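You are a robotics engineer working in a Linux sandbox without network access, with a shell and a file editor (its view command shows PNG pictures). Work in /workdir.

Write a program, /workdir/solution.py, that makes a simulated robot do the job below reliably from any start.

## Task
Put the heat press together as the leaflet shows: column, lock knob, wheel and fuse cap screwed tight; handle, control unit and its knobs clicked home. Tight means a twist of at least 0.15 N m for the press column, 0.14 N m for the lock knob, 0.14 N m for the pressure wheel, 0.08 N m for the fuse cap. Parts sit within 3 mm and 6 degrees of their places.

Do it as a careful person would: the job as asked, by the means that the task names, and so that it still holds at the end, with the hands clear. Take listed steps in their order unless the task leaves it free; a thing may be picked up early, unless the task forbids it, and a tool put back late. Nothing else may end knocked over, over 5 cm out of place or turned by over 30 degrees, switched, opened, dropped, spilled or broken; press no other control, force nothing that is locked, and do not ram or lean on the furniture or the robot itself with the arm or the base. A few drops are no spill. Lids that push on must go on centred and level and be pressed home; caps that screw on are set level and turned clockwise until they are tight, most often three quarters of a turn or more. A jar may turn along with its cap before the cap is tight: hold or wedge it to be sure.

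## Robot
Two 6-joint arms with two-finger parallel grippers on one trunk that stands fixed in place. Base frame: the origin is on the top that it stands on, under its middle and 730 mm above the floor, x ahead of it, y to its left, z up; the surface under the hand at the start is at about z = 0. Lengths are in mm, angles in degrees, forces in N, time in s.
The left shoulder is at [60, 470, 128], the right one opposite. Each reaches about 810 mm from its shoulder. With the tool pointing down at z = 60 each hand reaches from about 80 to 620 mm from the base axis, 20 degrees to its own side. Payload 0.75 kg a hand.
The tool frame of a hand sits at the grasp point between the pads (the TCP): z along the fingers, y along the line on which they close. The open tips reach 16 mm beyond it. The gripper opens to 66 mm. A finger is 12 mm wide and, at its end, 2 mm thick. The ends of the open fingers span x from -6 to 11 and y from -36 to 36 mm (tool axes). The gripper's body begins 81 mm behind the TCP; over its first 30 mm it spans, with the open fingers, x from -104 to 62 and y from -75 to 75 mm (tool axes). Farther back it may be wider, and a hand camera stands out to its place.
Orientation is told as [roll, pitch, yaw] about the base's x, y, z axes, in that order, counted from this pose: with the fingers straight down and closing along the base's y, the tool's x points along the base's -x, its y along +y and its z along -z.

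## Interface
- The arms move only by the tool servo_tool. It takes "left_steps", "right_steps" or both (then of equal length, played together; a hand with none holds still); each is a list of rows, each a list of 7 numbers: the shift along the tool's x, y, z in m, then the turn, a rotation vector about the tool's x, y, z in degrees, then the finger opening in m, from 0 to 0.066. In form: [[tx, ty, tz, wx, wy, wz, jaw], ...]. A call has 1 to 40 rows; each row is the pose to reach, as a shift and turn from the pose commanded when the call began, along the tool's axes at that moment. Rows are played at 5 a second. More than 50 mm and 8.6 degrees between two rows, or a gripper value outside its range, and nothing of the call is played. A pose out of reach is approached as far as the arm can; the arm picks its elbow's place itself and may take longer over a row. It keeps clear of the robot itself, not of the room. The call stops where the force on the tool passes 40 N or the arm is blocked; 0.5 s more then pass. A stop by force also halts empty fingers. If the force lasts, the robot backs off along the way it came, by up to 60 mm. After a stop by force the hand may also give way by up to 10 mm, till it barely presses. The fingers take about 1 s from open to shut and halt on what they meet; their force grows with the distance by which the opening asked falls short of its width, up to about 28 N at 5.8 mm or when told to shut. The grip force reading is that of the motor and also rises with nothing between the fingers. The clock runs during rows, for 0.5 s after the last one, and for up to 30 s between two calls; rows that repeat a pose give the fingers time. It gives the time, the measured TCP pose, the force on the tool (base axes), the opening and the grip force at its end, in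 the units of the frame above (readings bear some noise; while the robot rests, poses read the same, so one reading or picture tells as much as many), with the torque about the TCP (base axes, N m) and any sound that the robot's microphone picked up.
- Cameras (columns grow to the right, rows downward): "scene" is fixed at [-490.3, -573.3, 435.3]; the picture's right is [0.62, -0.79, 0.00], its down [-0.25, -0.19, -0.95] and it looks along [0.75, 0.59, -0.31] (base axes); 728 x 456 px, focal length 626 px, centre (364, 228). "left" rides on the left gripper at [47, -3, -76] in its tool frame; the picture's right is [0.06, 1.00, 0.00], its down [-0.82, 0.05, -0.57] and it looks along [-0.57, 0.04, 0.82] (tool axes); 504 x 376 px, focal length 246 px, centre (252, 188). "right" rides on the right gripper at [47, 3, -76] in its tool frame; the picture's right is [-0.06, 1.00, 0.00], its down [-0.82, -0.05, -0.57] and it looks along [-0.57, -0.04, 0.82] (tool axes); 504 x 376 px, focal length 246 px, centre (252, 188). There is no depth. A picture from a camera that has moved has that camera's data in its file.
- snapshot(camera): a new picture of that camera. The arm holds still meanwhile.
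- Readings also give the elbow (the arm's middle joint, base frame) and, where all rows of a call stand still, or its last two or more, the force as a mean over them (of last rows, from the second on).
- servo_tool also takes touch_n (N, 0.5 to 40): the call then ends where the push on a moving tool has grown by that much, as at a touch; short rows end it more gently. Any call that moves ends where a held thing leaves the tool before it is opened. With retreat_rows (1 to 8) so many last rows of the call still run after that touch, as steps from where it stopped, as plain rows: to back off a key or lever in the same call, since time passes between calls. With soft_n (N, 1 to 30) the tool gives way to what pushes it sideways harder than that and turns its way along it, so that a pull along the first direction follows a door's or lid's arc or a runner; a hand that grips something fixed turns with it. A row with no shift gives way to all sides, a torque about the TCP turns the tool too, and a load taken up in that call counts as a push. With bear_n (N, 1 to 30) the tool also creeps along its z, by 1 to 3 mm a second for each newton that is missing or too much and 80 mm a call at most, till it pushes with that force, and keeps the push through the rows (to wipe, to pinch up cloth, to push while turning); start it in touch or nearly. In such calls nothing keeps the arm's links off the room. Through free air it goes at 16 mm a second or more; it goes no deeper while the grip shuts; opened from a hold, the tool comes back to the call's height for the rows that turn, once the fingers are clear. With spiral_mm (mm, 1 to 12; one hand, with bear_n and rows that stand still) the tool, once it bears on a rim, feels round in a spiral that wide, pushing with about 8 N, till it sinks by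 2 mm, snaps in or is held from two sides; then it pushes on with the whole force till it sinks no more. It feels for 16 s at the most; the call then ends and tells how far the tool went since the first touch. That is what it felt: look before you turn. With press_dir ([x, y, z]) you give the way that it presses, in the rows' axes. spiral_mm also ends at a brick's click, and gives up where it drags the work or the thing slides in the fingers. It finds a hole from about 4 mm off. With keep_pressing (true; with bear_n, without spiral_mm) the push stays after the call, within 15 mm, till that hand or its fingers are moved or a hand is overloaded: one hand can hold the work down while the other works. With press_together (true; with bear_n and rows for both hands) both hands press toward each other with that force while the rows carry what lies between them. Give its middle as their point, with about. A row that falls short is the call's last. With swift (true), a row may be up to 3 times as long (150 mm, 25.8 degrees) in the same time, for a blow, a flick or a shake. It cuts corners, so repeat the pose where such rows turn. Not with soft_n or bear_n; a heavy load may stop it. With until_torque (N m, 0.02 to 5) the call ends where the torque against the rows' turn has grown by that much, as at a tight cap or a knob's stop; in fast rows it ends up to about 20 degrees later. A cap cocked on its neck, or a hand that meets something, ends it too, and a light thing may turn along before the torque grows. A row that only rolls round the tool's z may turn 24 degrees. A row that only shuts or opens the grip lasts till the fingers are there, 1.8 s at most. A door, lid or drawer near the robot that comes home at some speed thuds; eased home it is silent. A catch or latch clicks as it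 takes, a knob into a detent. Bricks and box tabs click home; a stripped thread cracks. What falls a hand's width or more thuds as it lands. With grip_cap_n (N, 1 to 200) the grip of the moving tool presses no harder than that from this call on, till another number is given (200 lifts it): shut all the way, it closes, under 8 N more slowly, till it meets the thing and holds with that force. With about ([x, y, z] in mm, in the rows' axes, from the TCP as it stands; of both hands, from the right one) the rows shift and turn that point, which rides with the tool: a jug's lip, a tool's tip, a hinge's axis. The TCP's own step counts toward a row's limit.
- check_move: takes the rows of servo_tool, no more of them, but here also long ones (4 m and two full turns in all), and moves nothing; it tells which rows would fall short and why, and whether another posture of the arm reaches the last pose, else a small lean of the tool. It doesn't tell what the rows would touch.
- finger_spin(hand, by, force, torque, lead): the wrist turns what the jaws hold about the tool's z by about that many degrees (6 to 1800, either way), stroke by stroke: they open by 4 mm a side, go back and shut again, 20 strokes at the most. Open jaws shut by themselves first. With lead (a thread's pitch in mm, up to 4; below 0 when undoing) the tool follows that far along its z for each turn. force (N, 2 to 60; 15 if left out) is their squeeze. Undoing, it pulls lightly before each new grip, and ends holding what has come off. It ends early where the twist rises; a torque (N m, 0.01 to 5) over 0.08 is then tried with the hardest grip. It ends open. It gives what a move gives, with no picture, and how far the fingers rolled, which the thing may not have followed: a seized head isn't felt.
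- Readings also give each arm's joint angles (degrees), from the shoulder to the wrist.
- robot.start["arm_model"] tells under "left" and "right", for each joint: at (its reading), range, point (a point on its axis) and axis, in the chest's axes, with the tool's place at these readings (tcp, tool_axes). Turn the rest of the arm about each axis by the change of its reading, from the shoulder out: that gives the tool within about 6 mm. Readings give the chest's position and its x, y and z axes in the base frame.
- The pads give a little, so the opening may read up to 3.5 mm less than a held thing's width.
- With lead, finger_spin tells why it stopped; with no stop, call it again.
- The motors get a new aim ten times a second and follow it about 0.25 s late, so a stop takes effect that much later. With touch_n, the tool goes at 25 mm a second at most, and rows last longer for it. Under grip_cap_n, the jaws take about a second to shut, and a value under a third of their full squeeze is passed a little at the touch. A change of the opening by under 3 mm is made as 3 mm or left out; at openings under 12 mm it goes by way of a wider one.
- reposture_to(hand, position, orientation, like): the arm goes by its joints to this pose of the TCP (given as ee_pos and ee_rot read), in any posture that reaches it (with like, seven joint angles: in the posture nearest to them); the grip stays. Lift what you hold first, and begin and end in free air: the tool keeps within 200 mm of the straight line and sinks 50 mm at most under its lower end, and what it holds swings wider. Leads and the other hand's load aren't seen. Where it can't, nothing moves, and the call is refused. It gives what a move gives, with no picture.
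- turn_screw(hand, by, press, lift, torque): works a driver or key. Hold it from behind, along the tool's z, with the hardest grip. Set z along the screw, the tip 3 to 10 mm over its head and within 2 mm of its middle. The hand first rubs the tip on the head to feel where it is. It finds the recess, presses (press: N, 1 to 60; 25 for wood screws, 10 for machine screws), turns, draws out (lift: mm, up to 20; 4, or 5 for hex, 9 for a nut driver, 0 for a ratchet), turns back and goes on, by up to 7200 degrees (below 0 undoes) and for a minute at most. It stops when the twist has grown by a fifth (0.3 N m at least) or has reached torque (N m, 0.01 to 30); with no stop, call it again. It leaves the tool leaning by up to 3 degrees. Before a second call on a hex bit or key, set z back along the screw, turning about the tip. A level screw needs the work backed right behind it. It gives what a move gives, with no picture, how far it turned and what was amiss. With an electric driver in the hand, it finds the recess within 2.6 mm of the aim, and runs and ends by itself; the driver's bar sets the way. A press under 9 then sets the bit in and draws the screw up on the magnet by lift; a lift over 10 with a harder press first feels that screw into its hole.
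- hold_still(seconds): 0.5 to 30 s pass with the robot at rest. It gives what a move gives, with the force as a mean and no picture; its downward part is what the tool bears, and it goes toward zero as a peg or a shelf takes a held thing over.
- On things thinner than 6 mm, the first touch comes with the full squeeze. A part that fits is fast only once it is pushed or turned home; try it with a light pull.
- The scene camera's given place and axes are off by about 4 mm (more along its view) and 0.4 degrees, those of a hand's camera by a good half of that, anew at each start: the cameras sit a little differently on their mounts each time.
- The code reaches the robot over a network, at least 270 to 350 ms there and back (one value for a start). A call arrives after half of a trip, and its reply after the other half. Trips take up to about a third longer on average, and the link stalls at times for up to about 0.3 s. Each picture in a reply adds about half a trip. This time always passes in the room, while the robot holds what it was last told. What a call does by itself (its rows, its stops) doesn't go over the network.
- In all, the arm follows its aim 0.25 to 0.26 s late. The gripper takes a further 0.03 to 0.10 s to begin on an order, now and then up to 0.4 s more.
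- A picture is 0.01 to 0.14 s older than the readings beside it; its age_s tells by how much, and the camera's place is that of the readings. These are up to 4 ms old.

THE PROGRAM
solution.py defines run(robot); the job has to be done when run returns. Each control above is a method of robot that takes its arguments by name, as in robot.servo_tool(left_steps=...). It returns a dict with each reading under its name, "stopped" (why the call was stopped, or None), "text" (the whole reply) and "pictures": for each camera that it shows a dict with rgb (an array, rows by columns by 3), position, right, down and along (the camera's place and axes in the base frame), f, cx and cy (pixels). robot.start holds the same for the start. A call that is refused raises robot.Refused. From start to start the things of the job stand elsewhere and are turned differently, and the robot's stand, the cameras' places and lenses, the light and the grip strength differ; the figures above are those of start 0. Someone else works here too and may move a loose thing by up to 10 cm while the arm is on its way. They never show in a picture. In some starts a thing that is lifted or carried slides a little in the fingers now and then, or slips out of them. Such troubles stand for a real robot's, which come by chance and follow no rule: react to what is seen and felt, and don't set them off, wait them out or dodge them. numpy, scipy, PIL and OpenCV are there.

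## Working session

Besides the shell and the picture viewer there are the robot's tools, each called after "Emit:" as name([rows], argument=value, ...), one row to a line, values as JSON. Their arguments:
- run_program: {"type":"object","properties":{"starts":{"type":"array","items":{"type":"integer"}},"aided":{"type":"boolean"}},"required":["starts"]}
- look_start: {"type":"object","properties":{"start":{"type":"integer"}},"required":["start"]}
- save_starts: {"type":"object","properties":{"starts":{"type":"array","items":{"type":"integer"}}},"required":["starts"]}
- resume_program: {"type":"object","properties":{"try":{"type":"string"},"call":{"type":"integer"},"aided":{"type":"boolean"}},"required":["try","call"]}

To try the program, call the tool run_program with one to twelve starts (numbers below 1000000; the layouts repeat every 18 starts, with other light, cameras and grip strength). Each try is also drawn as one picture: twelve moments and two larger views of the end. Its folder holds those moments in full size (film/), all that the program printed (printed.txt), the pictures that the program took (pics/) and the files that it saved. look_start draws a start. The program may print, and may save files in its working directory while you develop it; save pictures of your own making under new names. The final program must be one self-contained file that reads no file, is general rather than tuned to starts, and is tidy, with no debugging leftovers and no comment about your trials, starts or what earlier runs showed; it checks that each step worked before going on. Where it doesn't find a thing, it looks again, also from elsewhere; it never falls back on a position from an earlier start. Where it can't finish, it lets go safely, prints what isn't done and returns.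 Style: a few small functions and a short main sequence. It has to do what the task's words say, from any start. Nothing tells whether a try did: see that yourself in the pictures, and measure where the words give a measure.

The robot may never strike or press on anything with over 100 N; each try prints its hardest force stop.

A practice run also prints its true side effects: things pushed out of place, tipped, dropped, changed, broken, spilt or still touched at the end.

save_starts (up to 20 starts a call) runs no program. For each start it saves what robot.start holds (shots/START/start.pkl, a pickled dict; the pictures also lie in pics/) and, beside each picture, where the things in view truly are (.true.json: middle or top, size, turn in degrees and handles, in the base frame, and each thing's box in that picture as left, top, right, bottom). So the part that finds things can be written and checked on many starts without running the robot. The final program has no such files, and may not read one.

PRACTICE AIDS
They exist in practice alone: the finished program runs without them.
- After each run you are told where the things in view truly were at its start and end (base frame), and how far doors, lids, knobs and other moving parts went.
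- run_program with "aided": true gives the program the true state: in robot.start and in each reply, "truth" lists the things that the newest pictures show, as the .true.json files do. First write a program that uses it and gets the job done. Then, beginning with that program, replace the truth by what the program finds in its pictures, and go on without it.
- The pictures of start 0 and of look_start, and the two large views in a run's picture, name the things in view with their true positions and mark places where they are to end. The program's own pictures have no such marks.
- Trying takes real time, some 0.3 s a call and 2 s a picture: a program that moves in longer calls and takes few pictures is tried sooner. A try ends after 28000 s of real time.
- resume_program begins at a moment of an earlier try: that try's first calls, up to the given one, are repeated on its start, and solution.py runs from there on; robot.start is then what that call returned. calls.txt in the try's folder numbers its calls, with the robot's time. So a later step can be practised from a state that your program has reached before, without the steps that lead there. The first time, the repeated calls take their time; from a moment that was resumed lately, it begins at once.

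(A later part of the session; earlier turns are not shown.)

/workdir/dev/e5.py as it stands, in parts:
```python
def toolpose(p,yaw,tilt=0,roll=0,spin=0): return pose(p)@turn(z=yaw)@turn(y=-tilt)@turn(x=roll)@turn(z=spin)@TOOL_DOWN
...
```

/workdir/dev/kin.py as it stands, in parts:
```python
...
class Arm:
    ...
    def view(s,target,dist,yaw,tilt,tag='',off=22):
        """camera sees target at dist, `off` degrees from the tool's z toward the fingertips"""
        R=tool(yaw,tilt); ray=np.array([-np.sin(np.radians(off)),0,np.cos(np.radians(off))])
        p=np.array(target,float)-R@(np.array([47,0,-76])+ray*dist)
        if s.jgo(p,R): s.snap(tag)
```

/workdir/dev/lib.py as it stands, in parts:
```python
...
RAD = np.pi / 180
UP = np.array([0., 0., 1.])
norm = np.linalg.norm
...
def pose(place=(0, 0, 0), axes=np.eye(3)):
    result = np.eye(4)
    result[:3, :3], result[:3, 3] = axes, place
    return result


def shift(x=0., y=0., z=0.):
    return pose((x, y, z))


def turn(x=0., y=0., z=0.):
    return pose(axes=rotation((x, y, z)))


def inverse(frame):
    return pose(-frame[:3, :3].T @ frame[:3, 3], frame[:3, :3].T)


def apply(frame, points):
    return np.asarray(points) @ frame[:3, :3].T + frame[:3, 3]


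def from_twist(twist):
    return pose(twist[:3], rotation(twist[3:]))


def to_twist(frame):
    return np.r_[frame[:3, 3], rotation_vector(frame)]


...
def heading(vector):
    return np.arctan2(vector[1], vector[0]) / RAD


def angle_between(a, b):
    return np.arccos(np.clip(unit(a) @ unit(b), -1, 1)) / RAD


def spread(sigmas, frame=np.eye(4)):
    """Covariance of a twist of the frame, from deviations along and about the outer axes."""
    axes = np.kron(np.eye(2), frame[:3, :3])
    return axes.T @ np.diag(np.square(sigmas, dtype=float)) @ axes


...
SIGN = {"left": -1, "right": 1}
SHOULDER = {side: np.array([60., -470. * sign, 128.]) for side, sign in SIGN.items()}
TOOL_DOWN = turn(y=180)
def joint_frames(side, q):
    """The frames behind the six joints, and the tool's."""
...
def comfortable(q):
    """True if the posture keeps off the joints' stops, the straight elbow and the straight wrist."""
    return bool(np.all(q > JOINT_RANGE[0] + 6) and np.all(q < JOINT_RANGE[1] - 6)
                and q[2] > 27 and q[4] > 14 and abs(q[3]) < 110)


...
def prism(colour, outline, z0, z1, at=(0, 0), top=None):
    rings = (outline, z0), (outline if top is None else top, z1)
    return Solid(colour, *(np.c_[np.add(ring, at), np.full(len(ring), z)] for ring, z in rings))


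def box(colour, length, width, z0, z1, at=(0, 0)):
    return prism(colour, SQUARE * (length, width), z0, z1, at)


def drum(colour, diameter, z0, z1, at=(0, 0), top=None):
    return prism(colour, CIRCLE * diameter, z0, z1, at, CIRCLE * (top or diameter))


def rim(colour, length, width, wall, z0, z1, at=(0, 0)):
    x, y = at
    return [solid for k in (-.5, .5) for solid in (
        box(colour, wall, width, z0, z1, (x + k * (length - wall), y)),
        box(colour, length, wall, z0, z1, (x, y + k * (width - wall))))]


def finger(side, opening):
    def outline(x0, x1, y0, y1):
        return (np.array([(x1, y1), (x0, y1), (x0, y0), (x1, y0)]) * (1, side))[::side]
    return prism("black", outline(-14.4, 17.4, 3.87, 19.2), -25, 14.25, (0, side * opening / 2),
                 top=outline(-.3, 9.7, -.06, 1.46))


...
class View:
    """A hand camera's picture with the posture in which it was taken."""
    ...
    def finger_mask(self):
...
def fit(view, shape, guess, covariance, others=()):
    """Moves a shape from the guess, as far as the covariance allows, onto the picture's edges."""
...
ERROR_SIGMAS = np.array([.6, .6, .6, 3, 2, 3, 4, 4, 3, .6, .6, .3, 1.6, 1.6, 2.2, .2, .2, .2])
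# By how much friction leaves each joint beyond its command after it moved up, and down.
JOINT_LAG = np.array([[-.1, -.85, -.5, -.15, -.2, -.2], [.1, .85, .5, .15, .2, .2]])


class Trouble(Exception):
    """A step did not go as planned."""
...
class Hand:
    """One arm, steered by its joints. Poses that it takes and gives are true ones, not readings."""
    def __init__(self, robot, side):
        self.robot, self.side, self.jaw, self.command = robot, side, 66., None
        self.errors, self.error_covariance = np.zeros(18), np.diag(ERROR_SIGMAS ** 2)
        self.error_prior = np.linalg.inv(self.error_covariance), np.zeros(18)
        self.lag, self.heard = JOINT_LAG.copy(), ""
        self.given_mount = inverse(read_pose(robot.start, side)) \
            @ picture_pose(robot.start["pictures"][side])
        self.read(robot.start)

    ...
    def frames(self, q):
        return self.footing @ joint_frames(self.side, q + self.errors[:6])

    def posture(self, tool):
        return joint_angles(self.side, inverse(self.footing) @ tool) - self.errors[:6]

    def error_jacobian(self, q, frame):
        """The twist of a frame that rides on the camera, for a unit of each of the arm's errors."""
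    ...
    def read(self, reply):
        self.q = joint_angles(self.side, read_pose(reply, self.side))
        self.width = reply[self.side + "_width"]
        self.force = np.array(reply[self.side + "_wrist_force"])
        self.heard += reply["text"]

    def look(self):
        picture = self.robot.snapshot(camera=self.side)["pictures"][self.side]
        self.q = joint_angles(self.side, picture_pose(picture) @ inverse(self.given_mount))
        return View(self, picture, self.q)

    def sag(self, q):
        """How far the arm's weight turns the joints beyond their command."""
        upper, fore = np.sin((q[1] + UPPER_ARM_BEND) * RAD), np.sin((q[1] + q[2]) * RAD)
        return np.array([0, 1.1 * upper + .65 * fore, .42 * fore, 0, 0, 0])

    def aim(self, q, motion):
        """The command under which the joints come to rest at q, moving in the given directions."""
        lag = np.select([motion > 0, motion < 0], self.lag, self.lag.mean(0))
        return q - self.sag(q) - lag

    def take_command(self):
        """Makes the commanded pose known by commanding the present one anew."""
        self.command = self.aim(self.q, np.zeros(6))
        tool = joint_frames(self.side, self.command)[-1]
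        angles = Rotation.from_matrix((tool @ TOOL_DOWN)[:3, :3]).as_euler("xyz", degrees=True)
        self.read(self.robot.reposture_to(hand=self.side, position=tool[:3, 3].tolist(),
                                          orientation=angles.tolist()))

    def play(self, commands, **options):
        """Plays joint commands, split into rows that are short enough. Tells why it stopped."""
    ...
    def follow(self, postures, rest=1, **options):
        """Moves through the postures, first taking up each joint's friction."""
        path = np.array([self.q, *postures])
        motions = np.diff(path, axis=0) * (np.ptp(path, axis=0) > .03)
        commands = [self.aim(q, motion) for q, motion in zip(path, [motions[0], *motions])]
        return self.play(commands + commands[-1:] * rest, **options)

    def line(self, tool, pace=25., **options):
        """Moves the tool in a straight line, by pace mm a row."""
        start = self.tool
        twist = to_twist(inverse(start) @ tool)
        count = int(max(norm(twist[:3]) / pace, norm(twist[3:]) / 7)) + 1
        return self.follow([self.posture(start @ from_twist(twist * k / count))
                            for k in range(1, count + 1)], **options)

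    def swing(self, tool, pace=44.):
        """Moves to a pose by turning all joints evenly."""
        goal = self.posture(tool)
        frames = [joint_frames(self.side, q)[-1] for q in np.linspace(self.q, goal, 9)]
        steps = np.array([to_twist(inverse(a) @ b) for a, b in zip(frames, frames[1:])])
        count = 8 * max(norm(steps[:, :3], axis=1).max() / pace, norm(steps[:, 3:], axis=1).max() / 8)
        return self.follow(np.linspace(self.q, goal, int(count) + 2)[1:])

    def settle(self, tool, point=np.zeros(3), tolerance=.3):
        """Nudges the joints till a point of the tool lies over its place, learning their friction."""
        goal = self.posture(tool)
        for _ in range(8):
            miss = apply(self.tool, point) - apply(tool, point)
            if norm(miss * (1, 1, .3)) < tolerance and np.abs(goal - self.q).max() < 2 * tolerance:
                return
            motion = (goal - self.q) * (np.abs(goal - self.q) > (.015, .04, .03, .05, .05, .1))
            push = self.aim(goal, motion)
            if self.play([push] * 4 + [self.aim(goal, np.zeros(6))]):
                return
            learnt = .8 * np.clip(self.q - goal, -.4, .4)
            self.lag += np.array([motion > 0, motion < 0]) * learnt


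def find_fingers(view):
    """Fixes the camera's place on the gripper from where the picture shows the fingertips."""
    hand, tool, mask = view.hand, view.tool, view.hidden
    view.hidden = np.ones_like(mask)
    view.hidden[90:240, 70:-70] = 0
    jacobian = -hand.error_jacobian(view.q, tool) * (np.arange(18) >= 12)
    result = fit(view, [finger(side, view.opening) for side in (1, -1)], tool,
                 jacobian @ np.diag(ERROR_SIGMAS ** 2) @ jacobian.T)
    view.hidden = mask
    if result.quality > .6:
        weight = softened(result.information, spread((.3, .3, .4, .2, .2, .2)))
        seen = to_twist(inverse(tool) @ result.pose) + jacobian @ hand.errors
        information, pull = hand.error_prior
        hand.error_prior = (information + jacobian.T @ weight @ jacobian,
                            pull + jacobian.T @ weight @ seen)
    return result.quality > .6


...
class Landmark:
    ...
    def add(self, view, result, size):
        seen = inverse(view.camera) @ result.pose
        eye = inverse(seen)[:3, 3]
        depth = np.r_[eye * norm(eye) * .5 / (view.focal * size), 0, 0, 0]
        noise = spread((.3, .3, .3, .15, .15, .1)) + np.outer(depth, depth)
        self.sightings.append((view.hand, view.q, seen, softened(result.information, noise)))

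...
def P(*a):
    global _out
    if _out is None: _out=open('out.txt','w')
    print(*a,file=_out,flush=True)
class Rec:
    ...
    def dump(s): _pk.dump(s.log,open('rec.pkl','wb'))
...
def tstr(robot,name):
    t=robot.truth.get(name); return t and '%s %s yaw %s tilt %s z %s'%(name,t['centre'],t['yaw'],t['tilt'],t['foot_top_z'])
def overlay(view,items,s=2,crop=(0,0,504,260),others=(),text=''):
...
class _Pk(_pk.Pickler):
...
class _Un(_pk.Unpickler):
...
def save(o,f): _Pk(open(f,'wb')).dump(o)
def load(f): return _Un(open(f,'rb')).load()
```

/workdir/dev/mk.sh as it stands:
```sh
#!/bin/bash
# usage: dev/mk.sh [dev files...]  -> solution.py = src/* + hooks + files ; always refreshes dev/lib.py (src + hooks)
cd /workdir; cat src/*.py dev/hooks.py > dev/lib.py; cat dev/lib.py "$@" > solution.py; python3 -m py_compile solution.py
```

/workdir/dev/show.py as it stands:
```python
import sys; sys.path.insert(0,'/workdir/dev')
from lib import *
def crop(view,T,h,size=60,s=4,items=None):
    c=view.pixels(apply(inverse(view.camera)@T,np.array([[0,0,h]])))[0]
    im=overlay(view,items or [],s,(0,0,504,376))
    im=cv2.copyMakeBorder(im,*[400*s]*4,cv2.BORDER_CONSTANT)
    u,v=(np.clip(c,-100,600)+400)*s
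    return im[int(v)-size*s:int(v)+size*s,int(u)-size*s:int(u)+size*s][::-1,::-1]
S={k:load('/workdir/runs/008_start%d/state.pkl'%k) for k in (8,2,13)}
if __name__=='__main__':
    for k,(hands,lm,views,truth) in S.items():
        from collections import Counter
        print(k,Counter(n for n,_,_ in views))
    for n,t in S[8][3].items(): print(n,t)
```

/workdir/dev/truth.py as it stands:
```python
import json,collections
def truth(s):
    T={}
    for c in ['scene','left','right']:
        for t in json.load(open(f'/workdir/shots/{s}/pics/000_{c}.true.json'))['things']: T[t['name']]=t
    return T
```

View /workdir/view/m.png

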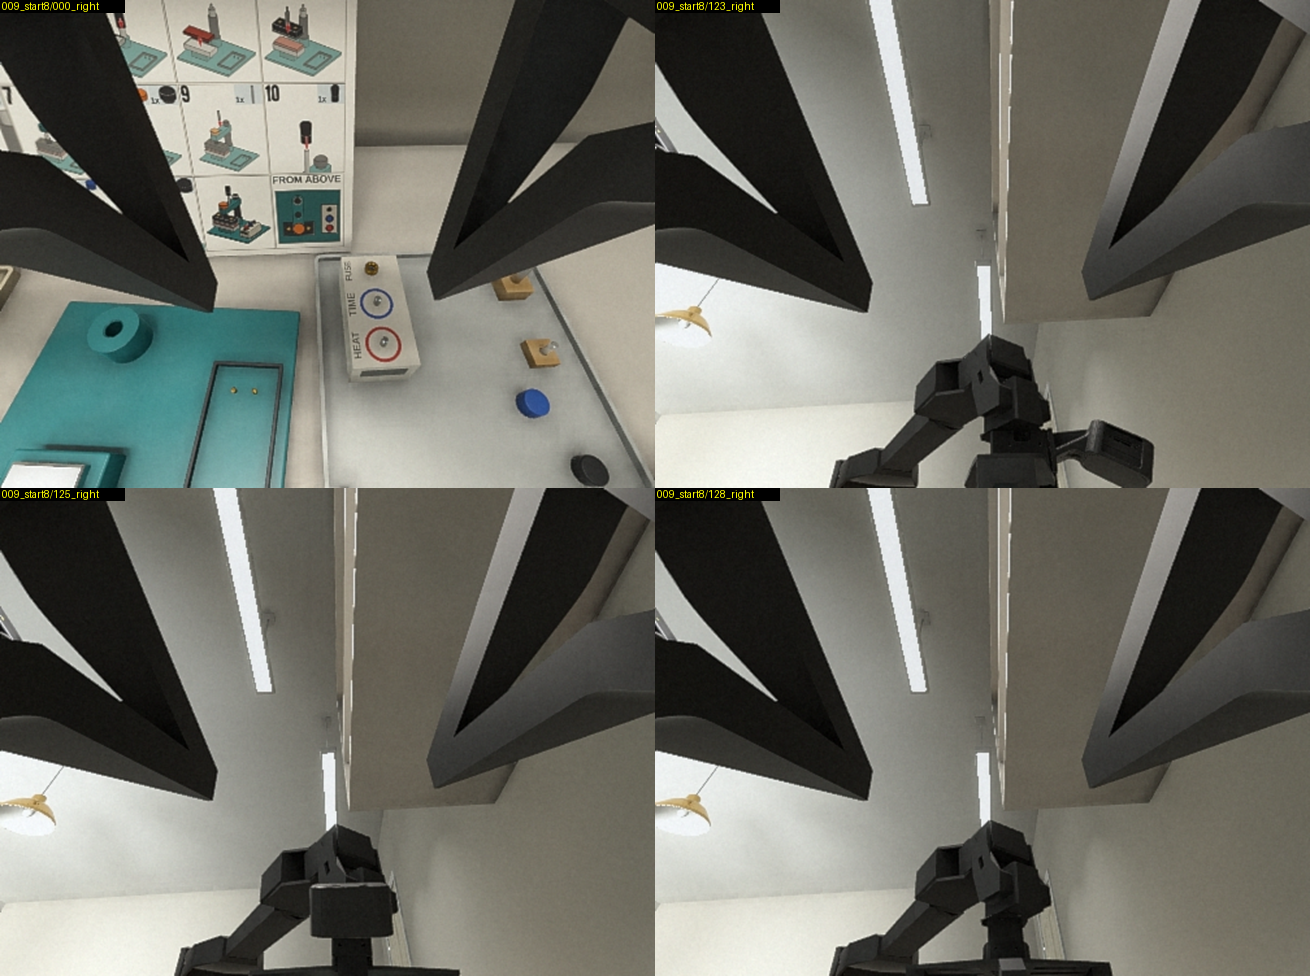

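```bash
cd /workdir && cat > dev/e7.py <<'EOF'
def run(robot):
    robot=Rec(robot); L,R=hands=[Hand(robot,s) for s in ('left','right')]
    for h in hands: h.take_command(); h.swing(toolpose([280,-400*SIGN[h.side],260],0))
    h=L; rng=np.random.default_rng(0); band=np.array([.16,.92,.42,.2,.33,.28])
    T0=toolpose([340,100,170],-53,0); h.swing(T0); err=lambda T:(inverse(T)@h.tool)[:3,3]
    for k in range(10):
        T=T0@shift(*rng.uniform(-3,3,3)); g=h.posture(T); c=g-h.sag(g)
        h.play([c+(-1)**i*np.maximum(band+a*np.array([1,1,1,1.5,1.5,1.5]),0) for i,a in enumerate((.2,.15,.1,.05,0,-.05,-.1,-.15)) for _ in range(3)]+[c]*2)
        a=err(T); h.read(robot.hold_still(seconds=2)); b=err(T); h.play([c]*3); P('dither',a,b,err(T),h.q-g)
    for k in range(8):
        T=T0@shift(*rng.uniform(-3,3,3)); g=h.posture(T); c=g-h.sag(g); h.line(T,rest=2); s=[err(T)[:2]]
        c=h.q-h.sag(h.q); h.play([c]*2); s.append(err(T)[:2])
        for it in range(4):
            J=np.array([(inverse(h.tool)@h.frames(h.q+np.eye(6)[j]*.1)[-1])[:2,3]*10 for j in (3,4)]).T
            d=np.zeros(6); d[3:5]=-np.linalg.solve(J,err(T)[:2]); d*=abs(d)>.04
            c=h.q-h.sag(h.q)+d; h.play([c+np.sign(d)*band]*4+[c]); s.append(err(T)[:2])
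        P('wrist',*s)
    g=h.posture(T0); c=g-h.sag(g); h.play([c-np.eye(6)[0]]*3); s=[]
    for d in np.r_[np.arange(-.9,.9,.05),np.arange(.9,-.9,-.05)]:
        h.play([c+np.eye(6)[0]*d]*2); s.append(err(T0)[1]+d*RAD*464)
    P(np.round(s,1))
EOF
dev/mk.sh dev/e5.py dev/e7.py
```

```text
(no output)
```

Emit:
run_program(starts=[8], aided=true)

```text
start 8: the program ran to its end; ended at 295 s after 156 calls; force stops 0; side effects: none; picture: runs/010_start8/film.png
truly, at the start (base frame, mm): heat press base middle [348.0, 76.0, 25.0], turned -96.0 degrees; lower platen middle [232.0, 442.0, 15.0], turned -90.0 degrees; silicone pad middle [315.0, 442.0, 11.0], turned -90.0 degrees; heater head middle [400.0, 442.0, 54.0], turned -90.0 degrees; coil spring middle [127.0, 290.0, 13.0], turned -40.0 degrees; spacer tube middle [239.0, 290.0, 45.0], turned 20.0 degrees; press arm middle [475.0, 417.0, 18.0], turned 0.0 degrees; fuse middle [385.0, -285.0, 21.0], turned -90.0 degrees; press column middle [465.0, 298.0, 73.0], turned -90.0 degrees; lock knob middle [210.0, -150.0, 17.0], turned -93.0 degrees; pressure wheel middle [144.0, -221.0, 12.0], turned 151.0 degrees; handle rod middle [460.0, -285.0, 48.0], turned -90.0 degrees; handle grip middle [216.0, -100.0, 18.0], turned 102.0 degrees; control unit middle [425.0, -125.0, 34.0], turned -90.0 degrees; heat knob middle [281.0, -86.0, 13.0], turned -137.0 degrees; time knob middle [342.0, -257.0, 13.0], turned 121.0 degrees
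truly, at the end (base frame, mm): heat press base middle [348.0, 76.0, 25.0], turned -96.0 degrees; lower platen middle [232.0, 442.0, 15.0], turned -90.0 degrees; silicone pad middle [315.0, 442.0, 11.0], turned -90.0 degrees; heater head middle [400.0, 442.0, 54.0], turned -90.0 degrees; coil spring middle [127.0, 290.0, 13.0], turned -40.0 degrees; press arm middle [475.0, 417.0, 18.0], turned 0.0 degrees; press column middle [465.0, 298.0, 73.0], turned -90.0 degrees; lock knob middle [210.0, -150.0, 17.0], turned -93.0 degrees; pressure wheel middle [144.0, -221.0, 12.0], turned 151.0 degrees; handle rod middle [460.0, -285.0, 48.0], turned -90.0 degrees; handle grip middle [216.0, -100.0, 18.0], turned 102.0 degrees; control unit middle [425.0, -125.0, 34.0], turned -90.0 degrees; heat knob middle [281.0, -86.0, 13.0], turned -137.0 degrees; time knob middle [342.0, -257.0, 13.0], turned 121.0 degrees; fuse cap middle [292.0, -282.0, 12.0], turned -85.0 degrees; heat press leaflet middle [615.0, 95.0, 133.0], turned -90.0 degrees
```

```bash
cd /workdir && d=$(ls -d runs/* | tail -1); cat $d/out.txt | cut -c1-220
```

```text
dither [-0.12  0.28 -0.25] [-0.06  0.2  -0.55] [-0.14  0.14 -0.65] [ 0.07 -0.2   0.19 -0.2  -0.29  0.08]
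dither [-1.12 -0.03 -1.28] [-0.98 -0.05 -1.18] [-0.98 -0.05 -1.08] [ 0.05  0.12 -0.4  -0.1   0.17  0.05]
dither [-0.58  0.54 -0.86] [-0.74  0.42 -1.06] [-0.74  0.42 -1.16] [ 0.03 -0.   -0.22 -0.2   0.02  0.15]
dither [-0.96  1.73 -1.32] [-0.92  1.51 -1.42] [-0.86  1.43 -1.52] [-0.13  0.02 -0.32 -0.1   0.1  -0.23]
dither [-0.06 -1.14 -0.48] [-0.26 -1.04 -0.88] [-0.16 -0.84 -0.88] [ 0.06 -0.05 -0.09  0.1   0.04  0.05]
dither [-1.76  0.41 -1.15] [-1.56  0.31 -1.05] [-1.5   0.23 -1.05] [ 0.01  0.09 -0.34 -0.1  -0.05  0.12]
dither [-1.56  0.14 -0.67] [-1.32  0.32 -0.37] [-1.16  0.44 -0.27] [-0.1  0.1 -0.2  0.1 -0.1  0.2]
dither [-0.85 -0.73  0.42] [-0.91 -0.65  0.22] [-0.97 -0.57  0.12] [ 0.03  0.21 -0.31  0.1   0.1  -0.08]
dither [-0.67  0.34 -0.98] [-0.83  0.22 -1.38] [-0.89  0.3  -1.38] [ 0.01  0.02 -0.3  -0.1   0.08 -0.09]
dither [0.49 0.55 1.1 ] [0.47 0.41 0.7 ] [0.27 0.51 0.2 ] [-0.02 -0.05  0.12 -0.1  -0.07 -0.11]
wrist [0.59 0.21] [0.69 0.41] [-0.53 -0.13] [-0.39 -0.15] [0.15 0.13] [-0.13  0.17]
wrist [1.45 0.31] [2.13 0.58] [-0.71  0.19] [-0.01  0.09] [-0.29  0.13] [1.57 0.15]
wrist [-0.58 -0.96] [-1.1 -1.6] [0.18 0.36] [-0.8 -0.5] [ 1.18 -0.13] [-0.34  0.22]
wrist [-0.99  0.19] [-1.01  0.55] [0.05 0.47] [-0.03 -0.09] [-0.19 -0.21] [-0.13  0.21]
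wrist [-0.69  1.13] [-0.83  0.65] [ 0.44 -0.03] [-0.5   0.39] [0.14 0.37] [-0.   -0.11]
wrist [-0.56  0.6 ] [-0.26  1.2 ] [-0.06 -0.4 ] [-0.22  0.48] [ 0.56 -0.56] [-0.28  0.06]
wrist [1.13 0.48] [0.97 0.86] [-1.11  0.3 ] [ 0.23 -0.32] [-0.05  0.22] [-0.21  0.1 ]
wrist [-0.34 -0.06] [-0.22  0.28] [ 0.14 -0.2 ] [-0.9   0.02] [ 0.28 -0.22] [-0.68  0.06]
[ 0.1  0.5  0.9  1.1  0.4  0.7  1.   0.8  1.   1.2  1.3  0.6  0.8 -0.  -0.2  0.4  0.6  1.   1.2  0.9  1.2  0.9  1.3  1.7  2.   2.   2.1  1.8  1.8  2.1  1.5  1.8  1.1  1.4  1.8  1.5  1.8  1.2  0.8  0.4 -0.1 -0.5 -0.8
 -1.1 -0.6 -0.9 -1.2 -0.3 -0.4 -0.6 -0.7 -0.6 -0.6 -0.8 -0.9 -1.1 -1.  -0.9 -0.8 -1.1 -1.5 -1.3 -1.6 -1.5 -1.7 -1.5 -1.3 -1.5 -1.2 -1.5 -1.3 -1.5]
```

```bash
cd /workdir && cp dev/lib.py dev/lib_old.py && sed -i 's/^from lib import/from lib_old import/' dev/show.py
cat > src/c_parts.py <<'EOF'
# ---------------------------------------------------------------- the kit

@dataclass(eq=False)
class Part:
    """A part stands on z = 0 of its own frame and is gripped across its y."""
    name: str
    shape: list
    carrier: "Part" = None      # the part that gives it its place
    seat: np.ndarray = None     # that place, in the carrier's frame
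    travel: float = 0.          # how far above the seat it meets the carrier
    width: float = 0.           # between the fingers
    hold: float = 0.            # height of the grip
    turns: int = 24             # in how many ways round its z it looks the same
    twist: float = 0.           # N m that make it tight, if it is screwed
    clicks: bool = False
    stand: tuple = ()           # the wooden block that it comes in

    def __post_init__(self):
        self.corners = np.vstack([solid.corners for solid in self.shape])
        self.height, self.round = self.corners[:, 2].max(), self.turns > 4


def dial(colour, x):
    return [drum(colour, 30.9, 46.6, 46.65, (x, 0)), drum("white", 25.1, 46.6, 46.7, (x, 0)),
            drum("metal", 5.9, 46.6, 56.5, (x, 0))]


ARM_OUTLINE = np.array([(75, 14.2), (66, 20), (-66, 20), (-75, 14.2)])
ARROW = np.array([(46.7, 0), (32.4, 8.2), (32.4, -8.2)])
BOSS, POST, SOCKET = (-40, 65), (-40, -45), (78.6, -10)

BASE = Part("base", [
    box("teal", 239.1, 209.2, 6.5, 12.4), drum("teal", 41.8, 12.4, 44.4, BOSS),
    drum("hole", 14.7, 44.4, 44.45, BOSS), box("teal", 69.2, 39.3, 12.4, 42.5, POST),
    box("metal", 49, 22.4, 42.5, 48.2, POST), *rim("black", 63.2, 117.5, 3, 12.4, 20, SOCKET)],
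    turns=1)
COLUMN = Part("press column", [
    drum("metal", 14, 0, 12), drum("metal", 23.7, 12, 114), drum("metal", 23.7, 114, 118, top=8),
    drum("metal", 7.8, 118, 131.2)],
    BASE, shift(*BOSS, 32), 12, 24, 100, twist=.15, stand=(box("wood", 40.3, 40.3, -2, 11.8),))
TUBE = Part("spacer tube", [drum("black", 34.9, .5, 78.5), drum("hole", 24.7, 78.5, 78.55)],
            COLUMN, shift(z=12), 120, 35, 62)
PLATEN = Part("lower platen", [box("metal", 119, 55.4, .5, 18.5)],
              BASE, shift(*POST, 42), 7, 56, 11, turns=2)
PAD = Part("silicone pad", [box("red", 112.9, 48.9, .7, 10.8)],
           PLATEN, shift(z=16), 3, 49, 12, turns=2)
HEAD = Part("heater head", [
    box("black", 114, 53.9, .7, 4), box("black", 111.7, 50.2, 4, 29), box("metal", 12, 12, 29, 82),
    drum("metal", 7, 82, 96.7), prism("yellow", ARROW, 29, 29.05), prism("yellow", -ARROW, 29, 29.05)],
    BASE, shift(*POST, 70), 0, 12, 66, turns=2)
SPRING = Part("coil spring", [drum("gold", 23.9, .7, 23)], HEAD, shift(z=29), 68, 24, 14)
ARM = Part("press arm", [
    prism("teal", np.vstack([ARM_OUTLINE, -ARM_OUTLINE]), .5, 26), drum("hole", 10.1, 26, 26.05),
    drum("hole", 24.3, 26, 26.05, (55, 0)), box("hole", 12.4, 12.4, 26, 26.05, (-55, 0))],
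    BASE, shift(-40, 10, 123) @ turn(z=90), 44, 40, 14, turns=1)
WHEEL = Part("pressure wheel", [drum("orange", 45.2, .7, 20.5)],
             ARM, shift(-55, 0, 26), 16, 46, 15, twist=.14)
LOCK = Part("lock knob", [drum("black", 31.3, .7, 21)], ARM, shift(55, 0, 26), 16, 32, 15, twist=.14)
ROD = Part("handle rod", [drum("metal", 9.8, 0, 84.5)], ARM, shift(z=6), 20, 10, 66, clicks=True,
           stand=(box("wood", 30.2, 30.2, 0, 20.4),))
GRIP = Part("handle grip", [
    drum("black", 23.5, 0, 20), drum("black", 23.5, 20, 40, top=26.6),
    drum("black", 26.6, 40, 45.6, top=19), drum("hole", 10.5, -.05, 0)],
    ROD, shift(z=65), 20, 25, 30, clicks=True)
UNIT = Part("control unit", [
    box("white", 110.4, 56.3, .5, 46.6), *dial("red", -36), *dial("blue", 2),
    drum("gold", 13.4, 46.6, 52, (38.1, 0)), drum("hole", 7.8, 52, 52.05, (38.1, 0))],
    BASE, shift(*SOCKET, 13) @ turn(z=90), 8, 56, 32, turns=1, clicks=True)
FUSE = Part("fuse", [drum("metal", 6, 0, 32)], UNIT, shift(38.1, 0, 24), 28, 6, 29,
            stand=(box("wood", 24.2, 24.2, 0, 12.4),))
TIME_KNOB = Part("time knob", [drum("blue", 21.5, .6, 15.4)], UNIT, shift(2, 0, 47), 10, 22, 11,
                 clicks=True)
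HEAT_KNOB = Part("heat knob", [drum("red", 21.5, .6, 15.4)], UNIT, shift(-36, 0, 47), 10, 22, 11,
                 clicks=True)
CAP = Part("fuse cap", [drum("black", 20.4, .6, 13.4)], UNIT, shift(38.1, 0, 47), 10, 21, 10.5,
           twist=.08)
LEAFLET_ORDER = [COLUMN, TUBE, PLATEN, PAD, HEAD, SPRING, ARM, WHEEL, LOCK, ROD, GRIP, UNIT, FUSE,
                 TIME_KNOB, HEAT_KNOB, CAP]
PARTS = [BASE, *LEAFLET_ORDER]


EOF
python3 - <<'EOF'
s=open('src/e_hand.py').read()
s=s[:s.index('    def settle(')]+'''    def settle(self, target, point, tolerance=.35):
        """Nudges the wrist till a point of the tool lies straight above or below the target."""
        for _ in range(7):
            miss = (apply(self.tool, point) - target)[:2]
            if norm(miss) < tolerance:
                return
            levers = np.array([apply(self.frames(self.q + .1 * step)[-1], point) - apply(self.tool, point)
                               for step in np.eye(6)])[:, :2] * 10
            eager = levers * np.array([.2, .02, .1, .1, .1, 0] if norm(miss) > 1.5
                                      else [.002, 0, .002, 1, 1, 0])[:, None]
            motion = eager @ np.linalg.solve(levers.T @ eager, -miss)
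            motion *= np.abs(motion) * norm(levers, axis=1) > .15
            goal = self.q + motion
            if self.play([self.aim(goal, motion)] * 4 + [self.aim(goal, 0)]):
                return

    def set_jaw(self, opening, **options):
        self.jaw = float(np.clip(opening, 0, 66))
        self.play([self.aim(self.q, 0)] * 5, **options)


'''
s=s.replace('''# By how much friction leaves each joint beyond its command after it moved up, and down.
JOINT_LAG = np.array([[-.1, -.85, -.5, -.15, -.2, -.2], [.1, .85, .5, .15, .2, .2]])
''','''# By how much friction keeps each joint behind its command.
JOINT_LAG = np.array([.15, .9, .4, .18, .3, .25])
''')
s=s.replace('''        self.errors, self.error_covariance = np.zeros(18), np.diag(ERROR_SIGMAS ** 2)
        self.error_prior = np.linalg.inv(self.error_covariance), np.zeros(18)
        self.lag, self.heard = JOINT_LAG.copy(), ""
''','''        self.errors, self.heard = np.zeros(18), ""
        self.load, self.grasp = None, None
''')
s=s.replace('''        lag = np.select([motion > 0, motion < 0], self.lag, self.lag.mean(0))
        return q - self.sag(q) - lag
''','''        return q - self.sag(q) + JOINT_LAG * np.sign(motion)
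''').replace("self.aim(self.q, np.zeros(6))","self.aim(self.q, 0)")
a=s.index('    def swing('); b=s.index('    def settle(')
s=s[:a]+'''    def between(self, start, goal, pace=44.):
        """Postures a row apart that turn all joints evenly from the start to the goal."""
        frames = [joint_frames(self.side, q)[-1] for q in np.linspace(start, goal, 5)]
        steps = np.array([to_twist(inverse(a) @ b) for a, b in zip(frames, frames[1:])])
        count = 4 * max(norm(steps[:, :3], axis=1).max() / pace, norm(steps[:, 3:], axis=1).max() / 8)
        return list(np.linspace(start, goal, int(np.ceil(count)) + 1)[1:])

'''+s[b:]
open('src/e_hand.py','w').write(s)
EOF
cat > src/f_scene.py <<'EOF'
# ---------------------------------------------------------------- where things are

SIGHT_SIGMAS = (.25, .25, .4, .2, .2, .15)


class Scene:
    """The parts' poses and the arms' errors, kept together in one Kalman filter."""

    def __init__(self, robot):
        self.hands = [Hand(robot, side) for side in SIGN]
        self.poses, self.fixtures, self.in_stand, self.fitted = {}, [], set(), [BASE]
        self.slots = {hand: 18 * k + np.arange(18) for k, hand in enumerate(self.hands)}
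        self.slots.update({part: 36 + 6 * k + np.arange(6) for k, part in enumerate(PARTS)})
        self.covariance = np.diag(np.r_[ERROR_SIGMAS, ERROR_SIGMAS, np.zeros(6 * len(PARTS))] ** 2)

    def shape(self, part):
        return part.shape + list(part.stand) * (part in self.in_stand)

    def placed(self, but=None):
        return [(self.shape(part), frame) for part, frame in self.poses.items() if part is not but]

    def loosen(self, thing, covariance):
        self.covariance[np.ix_(self.slots[thing], self.slots[thing])] += covariance

    def put(self, part, frame, sigmas):
        """Takes a part to be at a pose, whatever was known of it before."""
        self.poses[part] = frame
        self.covariance[self.slots[part]] = self.covariance[:, self.slots[part]] = 0
        self.loosen(part, spread(sigmas, frame))

    def correct(self, jacobian, doubt, guess, result):
        """Spreads what a fit found over all that is estimated."""
        gain = np.linalg.solve(doubt, jacobian @ self.covariance).T
        step = gain @ to_twist(inverse(guess) @ result.pose)
        left = np.linalg.inv(np.linalg.inv(doubt) + result.information)
        self.covariance -= gain @ (doubt - left) @ gain.T
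        self.covariance = (self.covariance + self.covariance.T) / 2
        for hand in self.hands:
            hand.errors = hand.errors + step[self.slots[hand]]
        for part, frame in self.poses.items():
            self.poses[part] = frame @ from_twist(step[self.slots[part]])

    def sight_fingers(self, view):
        """Fixes the camera's place on the gripper from where the picture shows the fingertips."""
        hand, tool = view.hand, view.tool
        view.hidden[:] = 1
        view.hidden[90:240, 70:-70] = 0
        jacobian = np.zeros((6, len(self.covariance)))
        jacobian[:, self.slots[hand][12:]] = -hand.error_jacobian(view.q, tool)[:, 12:]
        doubt = jacobian @ self.covariance @ jacobian.T + spread((.3, .3, .4, .2, .2, .2))
        result = fit(view, [finger(side, view.opening) for side in (1, -1)], tool, doubt)
        if result.quality > .6:
            self.correct(jacobian, doubt, tool, result)
        view.hidden = view.finger_mask()
        return result.quality > .6

    def sight(self, view, part, least=.55):
        """Looks for a part near where it should be and, if it is there, learns from that."""
        hand, guess = view.hand, self.poses[part]
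        jacobian = np.zeros((6, len(self.covariance)))
        jacobian[:, self.slots[part]] = np.eye(6)
        jacobian[:, self.slots[hand]] = -hand.error_jacobian(view.q, guess)
        eye = (inverse(guess) @ view.camera)[:3, 3]
        depth = np.r_[eye * norm(eye) * .6 / (view.focal * np.ptp(part.corners[:, 0])), 0, 0, 0]
        doubt = jacobian @ self.covariance @ jacobian.T + spread(SIGHT_SIGMAS) + np.outer(depth, depth)
        others = self.placed(but=part) + self.fixtures
        if hand.load:
            others.append((hand.load.shape, view.tool @ hand.grasp))
        result = fit(view, self.shape(part), guess, doubt, others)
        if result.quality > least:
            self.correct(jacobian, doubt, guess, result)
        seen(self, view, part, guess, result)  #D
        return result.quality > least


EOF
cat > src/g_plan.py <<'EOF'
# ---------------------------------------------------------------- keeping clear

PAD_POINT = np.array([1., 0., 8.])      # where the fingers hold a part, in the tool's frame
MARGINS, MARGIN_COSTS = (1, 3, 7), np.array([1000, 25, 6])
ROBOT_FEET = [drum("black", 110, 0, 700), *(drum("black", 230, 0, 200, at[:2]) for at in SHOULDER.values())]


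class Relief:
    """How high things stand on each cell of 2 mm, and within a few margins round it."""

    def __init__(self, placed):
        heights = np.zeros((900, 550), np.float32)
        hulls = [apply(frame, solid.corners) for shape, frame in placed for solid in shape]
        for corners in sorted(hulls, key=lambda corners: corners[:, 2].max()):
            cv2.fillConvexPoly(heights, cv2.convexHull(self.cells(corners)), corners[:, 2].max())
        self.layers = np.array([
            cv2.dilate(heights, cv2.getStructuringElement(cv2.MORPH_ELLIPSE, (2 * k + 1,) * 2))
            for k in MARGINS])

    @staticmethod
    def cells(points):
        return np.clip((points[:, :2] + (200, 900)) / 2, 0, (549, 899)).round().astype(np.int32)

    def cost(self, points):
        """Nothing for points in the open, 1000 and more if any is in or next to a thing."""
        x, y = self.cells(points).T
        inside = (self.layers[:, y, x] > points[:, 2]).sum(1)
        return MARGIN_COSTS @ ((inside > 0) + inside / 20)


def lattice(xs, ys, zs):
    return np.array(list(product(xs, ys, zs)), float)


GRIPPER_BODY = np.vstack([
    lattice(np.linspace(-30, 30, 5), np.linspace(-76, 76, 11), (-78, -95, -112)),
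    lattice(np.linspace(-106, -40, 6), np.linspace(-26, 26, 5), (-78, -100, -140)),
    lattice((36, 50, 64), (-18, 0, 18), (-66, -85, -105)),
    lattice((-38, 0, 38), (-38, 0, 38), (-130, -160, -190, -220))])


def hand_points(opening):
    """Points all over the hand, in the tool's frame."""
    x, y, z = lattice(np.linspace(0, 1, 5), (0, .5, 1), (0, .08, .17, .3, .45, .6, .8, 1)).T
    blade = np.c_[-6 - 20 * z + x * (17 + 35 * z), opening / 2 + y * (2 + 36 * z), 15 - 78 * z]
    return np.vstack([blade, blade * (1, -1, 1), GRIPPER_BODY])


def relief_for(scene, hand, but=None):
    other = scene.hands[1 - scene.hands.index(hand)]
    return Relief([*scene.placed(but), *scene.fixtures, (ROBOT_FEET, np.eye(4)),
                   ([drum("black", 200, 0, 600, other.tool[:2, 3])], np.eye(4))])


def travel(scene, hand, tool):
    """Swings the hand to a pose, with the arm raised on the way as far as things call for."""
    relief, goal, points = relief_for(scene, hand), hand.posture(tool), hand_points(hand.width)
    if hand.load:
        points = np.vstack([points, apply(hand.grasp, hand.load.corners)])

    def route(first, second):
        stops = [hand.q, hand.q - first * np.eye(6)[1], goal - second * np.eye(6)[1], goal]
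        return list(zip(stops, stops[1:]))

    def risk(lifts):
        tools = [hand.frames(q)[-1] for leg in route(*lifts) for q in hand.between(*leg, 15)]
        return sum(relief.cost(apply(frame, points)) + .05 * relief.cost(apply(frame, points) - 15 * UP)
                   for frame in tools)

    best = np.inf, (0, 0)
    for lifts in sorted(product((0, 4, 9, 16, 26, 38), repeat=2), key=sum):
        if 2 * sum(lifts) < best[0]:
            best = min(best, (risk(lifts) + 2 * sum(lifts), lifts))
    if best[0] > 100: P("   travel risk", best)  #D
    if hand.follow([q for leg in route(*best[1]) for q in hand.between(*leg)] or [goal]):
        raise Trouble(f"the {hand.side} hand met something on its way")


# ---------------------------------------------------------------- choosing grasps

@dataclass
class Plan:
    """A hand, the part's pose in its tool frame, and the part's poses where it is taken and left."""
    cost: float
    hand: Hand
    grasp: np.ndarray
    source: np.ndarray
    goal: np.ndarray


def grasps(part):
    sides = (0, 90) if part is HEAD else (0, 180) if part.turns == 1 else (0,)
    for side, lean in product(sides, range(-80, 81, 10)):
        hold = part.hold + 3 * abs(np.sin(lean * RAD))
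        yield inverse(shift(z=hold) @ turn(z=side) @ turn(y=-lean) @ TOOL_DOWN @ pose(-PAD_POINT))


def stance_cost(hand, relief, tool, points, rise):
    """How awkward it is for the hand to come down to a pose from so far above it."""
    postures = [hand.posture(shift(z=height) @ tool) for height in (0, rise)]
    if not all(map(comfortable, postures)) or np.abs(postures[0] - postures[1]).max() > 60:
        return np.inf
    q = postures[1]
    return (relief.cost(apply(tool, points)) + angle_between(tool[:3, 2], -UP) / 2
            + 100 * abs(tool[2, 1]) + abs(q[3]) / 15 + abs(q[5]) / 30 + max(40 - q[2], 0) / 2)


def plan_move(scene, part, source, goal, hands):
    """The least awkward way for one of the hands to bring a part from one pose to another."""
    plans, points = [], hand_points(min(part.width + 12, 66))
    spins = [turn(z=360 * k / part.turns) for k in range(part.turns)]
    for hand in hands:
        relief = relief_for(scene, hand, but=part)
        for grasp in grasps(part):
            ends = [min(((stance_cost(hand, relief, end @ spin @ inverse(grasp), points, rise),
                          end @ spin) for spin in spins), key=lambda entry: entry[0])
                    for end, rise in ((source, headroom(part)), (goal, max(part.travel + 12, headroom(part))))]
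            plans.append(Plan(ends[0][0] + ends[1][0], hand, grasp, ends[0][1], ends[1][1]))
    return min(plans, key=lambda plan: plan.cost)


def headroom(part):
    """How far the hand must rise from its grip to be clear of the part."""
    return part.height - part.hold + 25


EOF
python3 - <<'EOF'
s=open('/workdir/dev/hooks.py').read()
s+='''
_T={'base':'heat press base'}; _shots=[]; _robot=[None]
def truepose(part):
    t=_robot[0].truth.get(_T.get(part.name,part.name))
    if t is None: return None
    if t['tilt']>60: return pose(t['centre'])
    return shift(t['centre'][0],t['centre'][1],t['foot_top_z'][0])@turn(z=t['yaw']+(90 if part in(ARM,UNIT) else 0))
def pstr(T): return '(%.1f %.1f %.1f) yaw %.1f tilt %.1f'%(*T[:3,3],heading(T[:3,0]),angle_between(T[:3,2],UP))
def seen(scene,view,part,guess,result,what='see'):
    r=_robot[0]; t=r.truth.get(_T.get(part.name,part.name)); T=scene.poses.get(part,result.pose)
    tr=' err %s tilt %s/%.1f'%(np.round(apply(T,(0,0,part.height/2))-t['centre'],1),t['tilt'],angle_between(T[:3,2],UP)) if t else ''
    P(' %d %s %s q%.2f n%d d%s%s'%(r.n,what,part.name,result.quality,result.count,np.round(to_twist(inverse(guess)@result.pose),1),tr))
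    _os.makedirs('o',exist_ok=True)
    cv2.imwrite('o/%04d_%s_%s.jpg'%(r.n,what,part.name.split()[-1]),overlay(view,[(scene.shape(part),result.pose)],1.5,(0,0,504,300),text='%d %s %s %.2f'%(r.n,what,part.name,result.quality))[...,::-1])
def _pid(s,o):
    if isinstance(o,Part): return 'part:'+o.name
    return o.__name__ if isinstance(o,type) and globals().get(o.__name__) is o and o.__module__==View.__module__ else None
_Pk.persistent_id=_pid
_Un.persistent_load=lambda s,n: next(p for p in PARTS if p.name==n[5:]) if n.startswith('part:') else globals()[n]
def checkpoint(scene,tag):
    r=_robot[0]; P('== CHECKPOINT',tag,'call',r.n); _os.makedirs('ck',exist_ok=True); save((scene,r.truth,r.n),'ck/%d.pkl'%r.n)
def begin(robot,resume=None):
    robot=_robot[0]=Rec(robot)
    if not resume: return robot,Scene(robot)
    scene,robot.truth,robot.n=load('/workdir/runs/%s/ck/%d.pkl'%resume)
    for h in scene.hands: h.robot=robot
    return robot,scene
'''
open('/workdir/dev/hooks.py','w').write(s)
EOF
cat > /tmp/a.py <<'EOF'
import sys; sys.path.insert(0,'/workdir/dev')
from lib import *
import lib, pickle
from truth import truth
exec(open('/workdir/dev/aid.py').read())
class Rb: Refused=Exception
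for s in range(18):
    r=Rb(); r.start=pickle.load(open('/workdir/shots/%d/start.pkl'%s,'rb')); r,scene=begin(r); r.truth=truth(s)
    from_truth(scene)
    for h in scene.hands: h.q=h.posture(park(h))
    out=[]
    for p in LEAFLET_ORDER:
        goal=scene.poses[p.carrier]@p.seat
        if p in scene.poses and p is not GRIP:
            pl=plan_move(scene,p,scene.poses[p],goal,scene.hands); lean=round(angle_between(pl.grasp[:3,2],-UP))
            out.append('%s%2d:%-4.0f'%(pl.hand.side[0],lean,pl.cost))
        else: out.append('   -    ')
        scene.in_stand.discard(p); scene.poses[p]=goal
    if s==0: print('  ',*['%-8s'%p.name.split()[-1] for p in LEAFLET_ORDER])
    print('%2d'%s,*out)
EOF
cat > dev/aid.py <<'EOF'
def toolpose(p,yaw,tilt=0,roll=0,spin=0): return pose(p)@turn(z=yaw)@turn(y=-tilt)@turn(x=roll)@turn(z=spin)@TOOL_DOWN
def viewpose(h,target,dist,spin,tilt=0,roll=0,off=17):
    T=toolpose(target,heading(np.array(target)-SHOULDER[h.side]),tilt,roll,spin)
    return T@pose(-(np.array([47,0,-76])+dist*np.array([-np.sin(off*RAD),0,np.cos(off*RAD)])))
def park(h): return toolpose([300,-580*SIGN[h.side],260],-20*SIGN[h.side])
def from_truth(scene):
    tr=scene.hands[0].robot.truth
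    for p in PARTS:
        T=truepose(p)
        if T is not None and p not in scene.poses:
            scene.put(p,T,(.5,.5,.3,.1,.1,.5) if p is BASE else (3,3,.3,.2,.2,2))
            if p.stand: scene.in_stand.add(p)
    scene.fixtures=[([box('pale',1200,100,0,900,(300,-790))],np.eye(4))]
    for n in ('platen tray','control tray'):
        if n in tr: t=tr[n]; scene.fixtures.append(([box('pale',260,320,0,5),*rim('pale',260,320,5,5,t['size'][2])],shift(*t['centre'][:2])@turn(z=t['yaw'])))
    t=tr.get('heat press leaflet')
    if t: scene.fixtures.append(([box('pale',193-k*24,420,0,(k+1)*33.2) for k in range(8)],shift(*t['centre'][:2])))
EOF
dev/mk.sh; time python3 /tmp/a.py
```

```text
   column   tube     platen   pad      head     spring   arm      wheel    knob     rod      grip     unit     fuse     knob     knob     cap     
 0 l 0:0    l10:42   l60:84   l 0:12   l 0:1    l30:59   l 0:3    r10:12   l 0:0    r30:31      -     r30:1285 r50:1527 r30:45   l10:20      -    
 1 l 0:0    l 0:29   l60:90   l 0:10   l 0:2    l 0:26   l 0:5    l40:41   r30:36   r50:57      -     r30:47   r50:1481    -     l10:21   r20:38  
 2 l 0:0    l10:45   l20:33   l 0:11   l 0:6    l 0:33   l 0:3    r 0:0    r20:91   r20:21      -     r30:1284    -     r30:44   r10:24      -    
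 3 l 0:0    l 0:26   l10:12   l 0:10   l 0:2    l 0:26   l 0:5    l40:43   l40:42   r50:59      -     r10:1156 r50:1480    -     r 0:12   r10:32  
 4 l10:12   l20:50   l50:74   l 0:4    l 0:2    l 0:33   l 0:4    r50:67   l10:13   r40:45      -     r20:34   r30:1413    -     l20:30   r10:24  
 5 l10:14   l40:82   l20:31   l 0:3    l 0:2    l 0:28   l 0:10   l10:13   r 0:0    r20:21      -     r20:32   r50:1429 r 0:10   r10:22      -    
 6 l 0:0    l 0:24   l 0:2    l 0:2    l 0:2    l30:66   l 0:5    l10:10   l30:39   r50:57      -     r 0:41      -     r 0:12   r 0:9    r10:27  
 7 l20:20   l20:57   l20:32   l 0:11   l 0:1    l 0:26   l 0:8    r30:36   r10:11   r20:26      -     r20:34   r50:1429 r 0:9    r 0:10      -    
 8 l 0:0    l 0:31   l60:87   l 0:10   l 0:2    l 0:35   l 0:5    r30:38   l20:28   r40:46      -     r20:37   r50:1428 r 0:9    r 0:9       -    
 9 l 0:0       -     l20:31   l 0:4    l 0:2    l 0:28   l 0:5    l10:12      -     r40:44      -     r20:34   r50:1431 r 0:8    r 0:9    r 0:18  
10 l 0:2    l10:39   l20:35   l 0:14   l20:26   l10:47   l10:21   l20:20   r10:10   r20:21      -     l80:inf  r40:1471 r40:1191 l30:43      -    
11 l 0:0    l 0:28   l40:56   l10:25   l10:12   l10:38   l 0:3    r30:41   l10:10   r20:20      -     r20:1221 r50:1432 r20:39   r10:23      -    
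12 l20:21   l30:59   l 0:3    l 0:10   l 0:3       -     l10:22   r20:26   r 0:0       -        -     r20:33   r30:1457 r 0:9    r 0:13   r 0:15  
13 l 0:0    l 0:29   l40:56   l 0:12   l 0:2    l 0:26   l 0:4    r10:15      -     r30:31      -     r20:1218 r50:1430 r20:36   r10:21   r30:49  
14 l 0:0    l 0:27   l20:34   l 0:12   l10:12   l10:39   l 0:3    r 0:0       -     r20:20      -     r10:1157 r50:1431 r10:22   r40:1270    -    
15 l20:25   l30:55   l 0:1    l 0:9    l10:16   l10:41   l30:43   r30:42   r30:36   r10:11      -     r20:30   r50:1430 r 0:9    r 0:9       -    
16 l20:21   l30:58   l 0:5    l 0:4    l 0:3    l 0:28   l10:15   r10:16   r40:1199 r10:12      -     r 0:13   r50:1430 r 0:10   r 0:10      -    
17 l 0:0    l30:59   l20:33   l 0:5    l 0:5    l 0:31   l 0:3    r10:15   l20:22   r30:31      -     r40:1350 r50:1582 r40:56   r20:40      -    
real	0m56.358s
user	0m54.999s
sys	0m1.040s
```

```bash
cd /workdir && sed -i 's/np.array(\[1000, 25, 6\])/np.array([1000, 5, 1.5])/; s|opening / 2 + y \* (2 + 36 \* z), 15 - 78 \* z\]|opening / 2 + 7 * z + y * (2 + 28 * z), 15 - 78 * z]|' src/g_plan.py && cat > src/h_work.py <<'EOF'
# ---------------------------------------------------------------- taking and leaving parts

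def sight_load(scene, hand, view, sigmas):
    """Measures how the held part sits in the fingers; sigmas are along and about the tool's axes."""
    part, guess = hand.load, view.tool @ hand.grasp
    lever = np.array([to_twist(inverse(hand.grasp) @ pose(PAD_POINT) @ from_twist(step)
                               @ pose(-PAD_POINT) @ hand.grasp) for step in np.eye(6)]).T
    result = fit(view, part.shape, guess, lever @ spread(sigmas) @ lever.T, scene.placed())
    seen(scene, view, part, guess, result, "load")  #D
    if result.quality > .5:
        hand.grasp = inverse(view.tool) @ result.pose
    return result.quality > .5


def pick(scene, part, plan):
    hand, spin = plan.hand, inverse(scene.poses[part]) @ plan.source

    def tool(height):
        return shift(z=height) @ scene.poses[part] @ spin @ inverse(plan.grasp)

    hand.jaw = min(part.width + 12, 66)
    travel(scene, hand, tool(headroom(part)))
    if not scene.sight(hand.look(), part):
        raise Trouble(f"the {part.name} is not where it was")
    hand.line(tool(0), pace=10)
    hand.settle(apply(tool(0), PAD_POINT), PAD_POINT, .7)
    scene.sight(hand.look(), part)
    P("   at grasp", to_twist(inverse(tool(0)) @ hand.tool))  #D
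    hand.set_jaw(0)
    P("   width", hand.width, "moved", to_twist(inverse(tool(0)) @ hand.tool))  #D
    hand.load, hand.grasp = part, inverse(hand.tool) @ scene.poses[part]
    if part in scene.in_stand:
        scene.fixtures.append((part.stand, scene.poses[part]))
        scene.in_stand.remove(part)
    del scene.poses[part]
    sight_load(scene, hand, hand.look(), (.7, 1, .3, .7, .5, .7))
    hand.line(shift(z=30) @ hand.tool, pace=8)
    sight_load(scene, hand, hand.look(), (.5, .5, .4, .7, 1, .5))


EOF
cat >> dev/aid.py <<'EOF'
def startup(scene):
    from_truth(scene)
    for h in scene.hands: h.take_command(); travel(scene,h,park(h))
    for h in scene.hands:
        n=0
        for dist,spin,tilt,roll in ((300,0,15,0),(270,-70,10,15),(250,-140,15,-10),(260,0,30,-20),(270,70,5,-15),(250,140,15,15)):
            for extra in range(0,50,5):
                T=viewpose(h,scene.poses[BASE][:3,3]+[0,0,15],dist,spin,tilt+extra,roll)
                if comfortable(h.posture(T)) and T[2,3]>120 and T[0,3]<410: break
            else: continue
            travel(scene,h,T); v=h.look(); from_truth(scene)
            if n<2: P('fingers',scene.sight_fingers(v))
            n+=1; scene.sight(v,BASE)
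            if n<3: scene.loosen(h,np.diag((ERROR_SIGMAS*.15*(np.arange(18)<12))**2))
        P(h.errors); travel(scene,h,park(h))
    checkpoint(scene,'calibrated')
EOF
cat > dev/e8.py <<'EOF'
def tr(robot,h,*parts):
    v=h.look()
    for p in parts: P('   TRUE',tstr(robot,_T.get(p.name,p.name)))
    return v
def above(scene,part,plan,h,height):
    spin=inverse(scene.poses[part.carrier]@part.seat)@plan.goal; spin=turn(z=round(heading(spin[:3,0])/15)*15)
    goal=lambda z=0: shift(z=z)@scene.poses[part.carrier]@part.seat@spin
    travel(scene,h,goal(height)@inverse(h.grasp))
    v=h.look(); sight_load(scene,h,v,(.5,.3,.4,.5,1,.5)); scene.sight(v,BASE)
    return goal
def state(h,goal,tag=''): P('  ',tag,'part-goal',to_twist(inverse(goal())@h.tool@h.grasp),'F',h.force,'w',h.width)
def run(robot):
    robot,scene=begin(robot); startup(scene); part=COLUMN
    plan=plan_move(scene,part,scene.poses[part],scene.poses[part.carrier]@part.seat,scene.hands); h=plan.hand
    pick(scene,part,plan)
    goal=above(scene,part,plan,h,30); checkpoint(scene,'above')
    h.line(goal(17)@inverse(h.grasp),pace=5); h.settle(goal()[:3,3],h.grasp[:3,3]); state(h,goal); tr(robot,h,part,BASE)
    for z in (12,9,6,3,0):
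        h.line(goal(z)@inverse(h.grasp),pace=2,rest=2); state(h,goal,z); tr(robot,h,part)
        if (inverse(goal(z))@h.tool@h.grasp)[2,3]>3: break
    checkpoint(scene,'set')
    for k in range(3):
        r=robot.finger_spin(hand=h.side,by=360,torque=.25,lead=2); h.read(r); state(h,goal,'spin'); P(r['left_joint angles'],r['left_torque']); tr(robot,h,part,BASE)
    robot.dump()
EOF
dev/mk.sh dev/aid.py dev/e8.py
```

```text
(no output)
```

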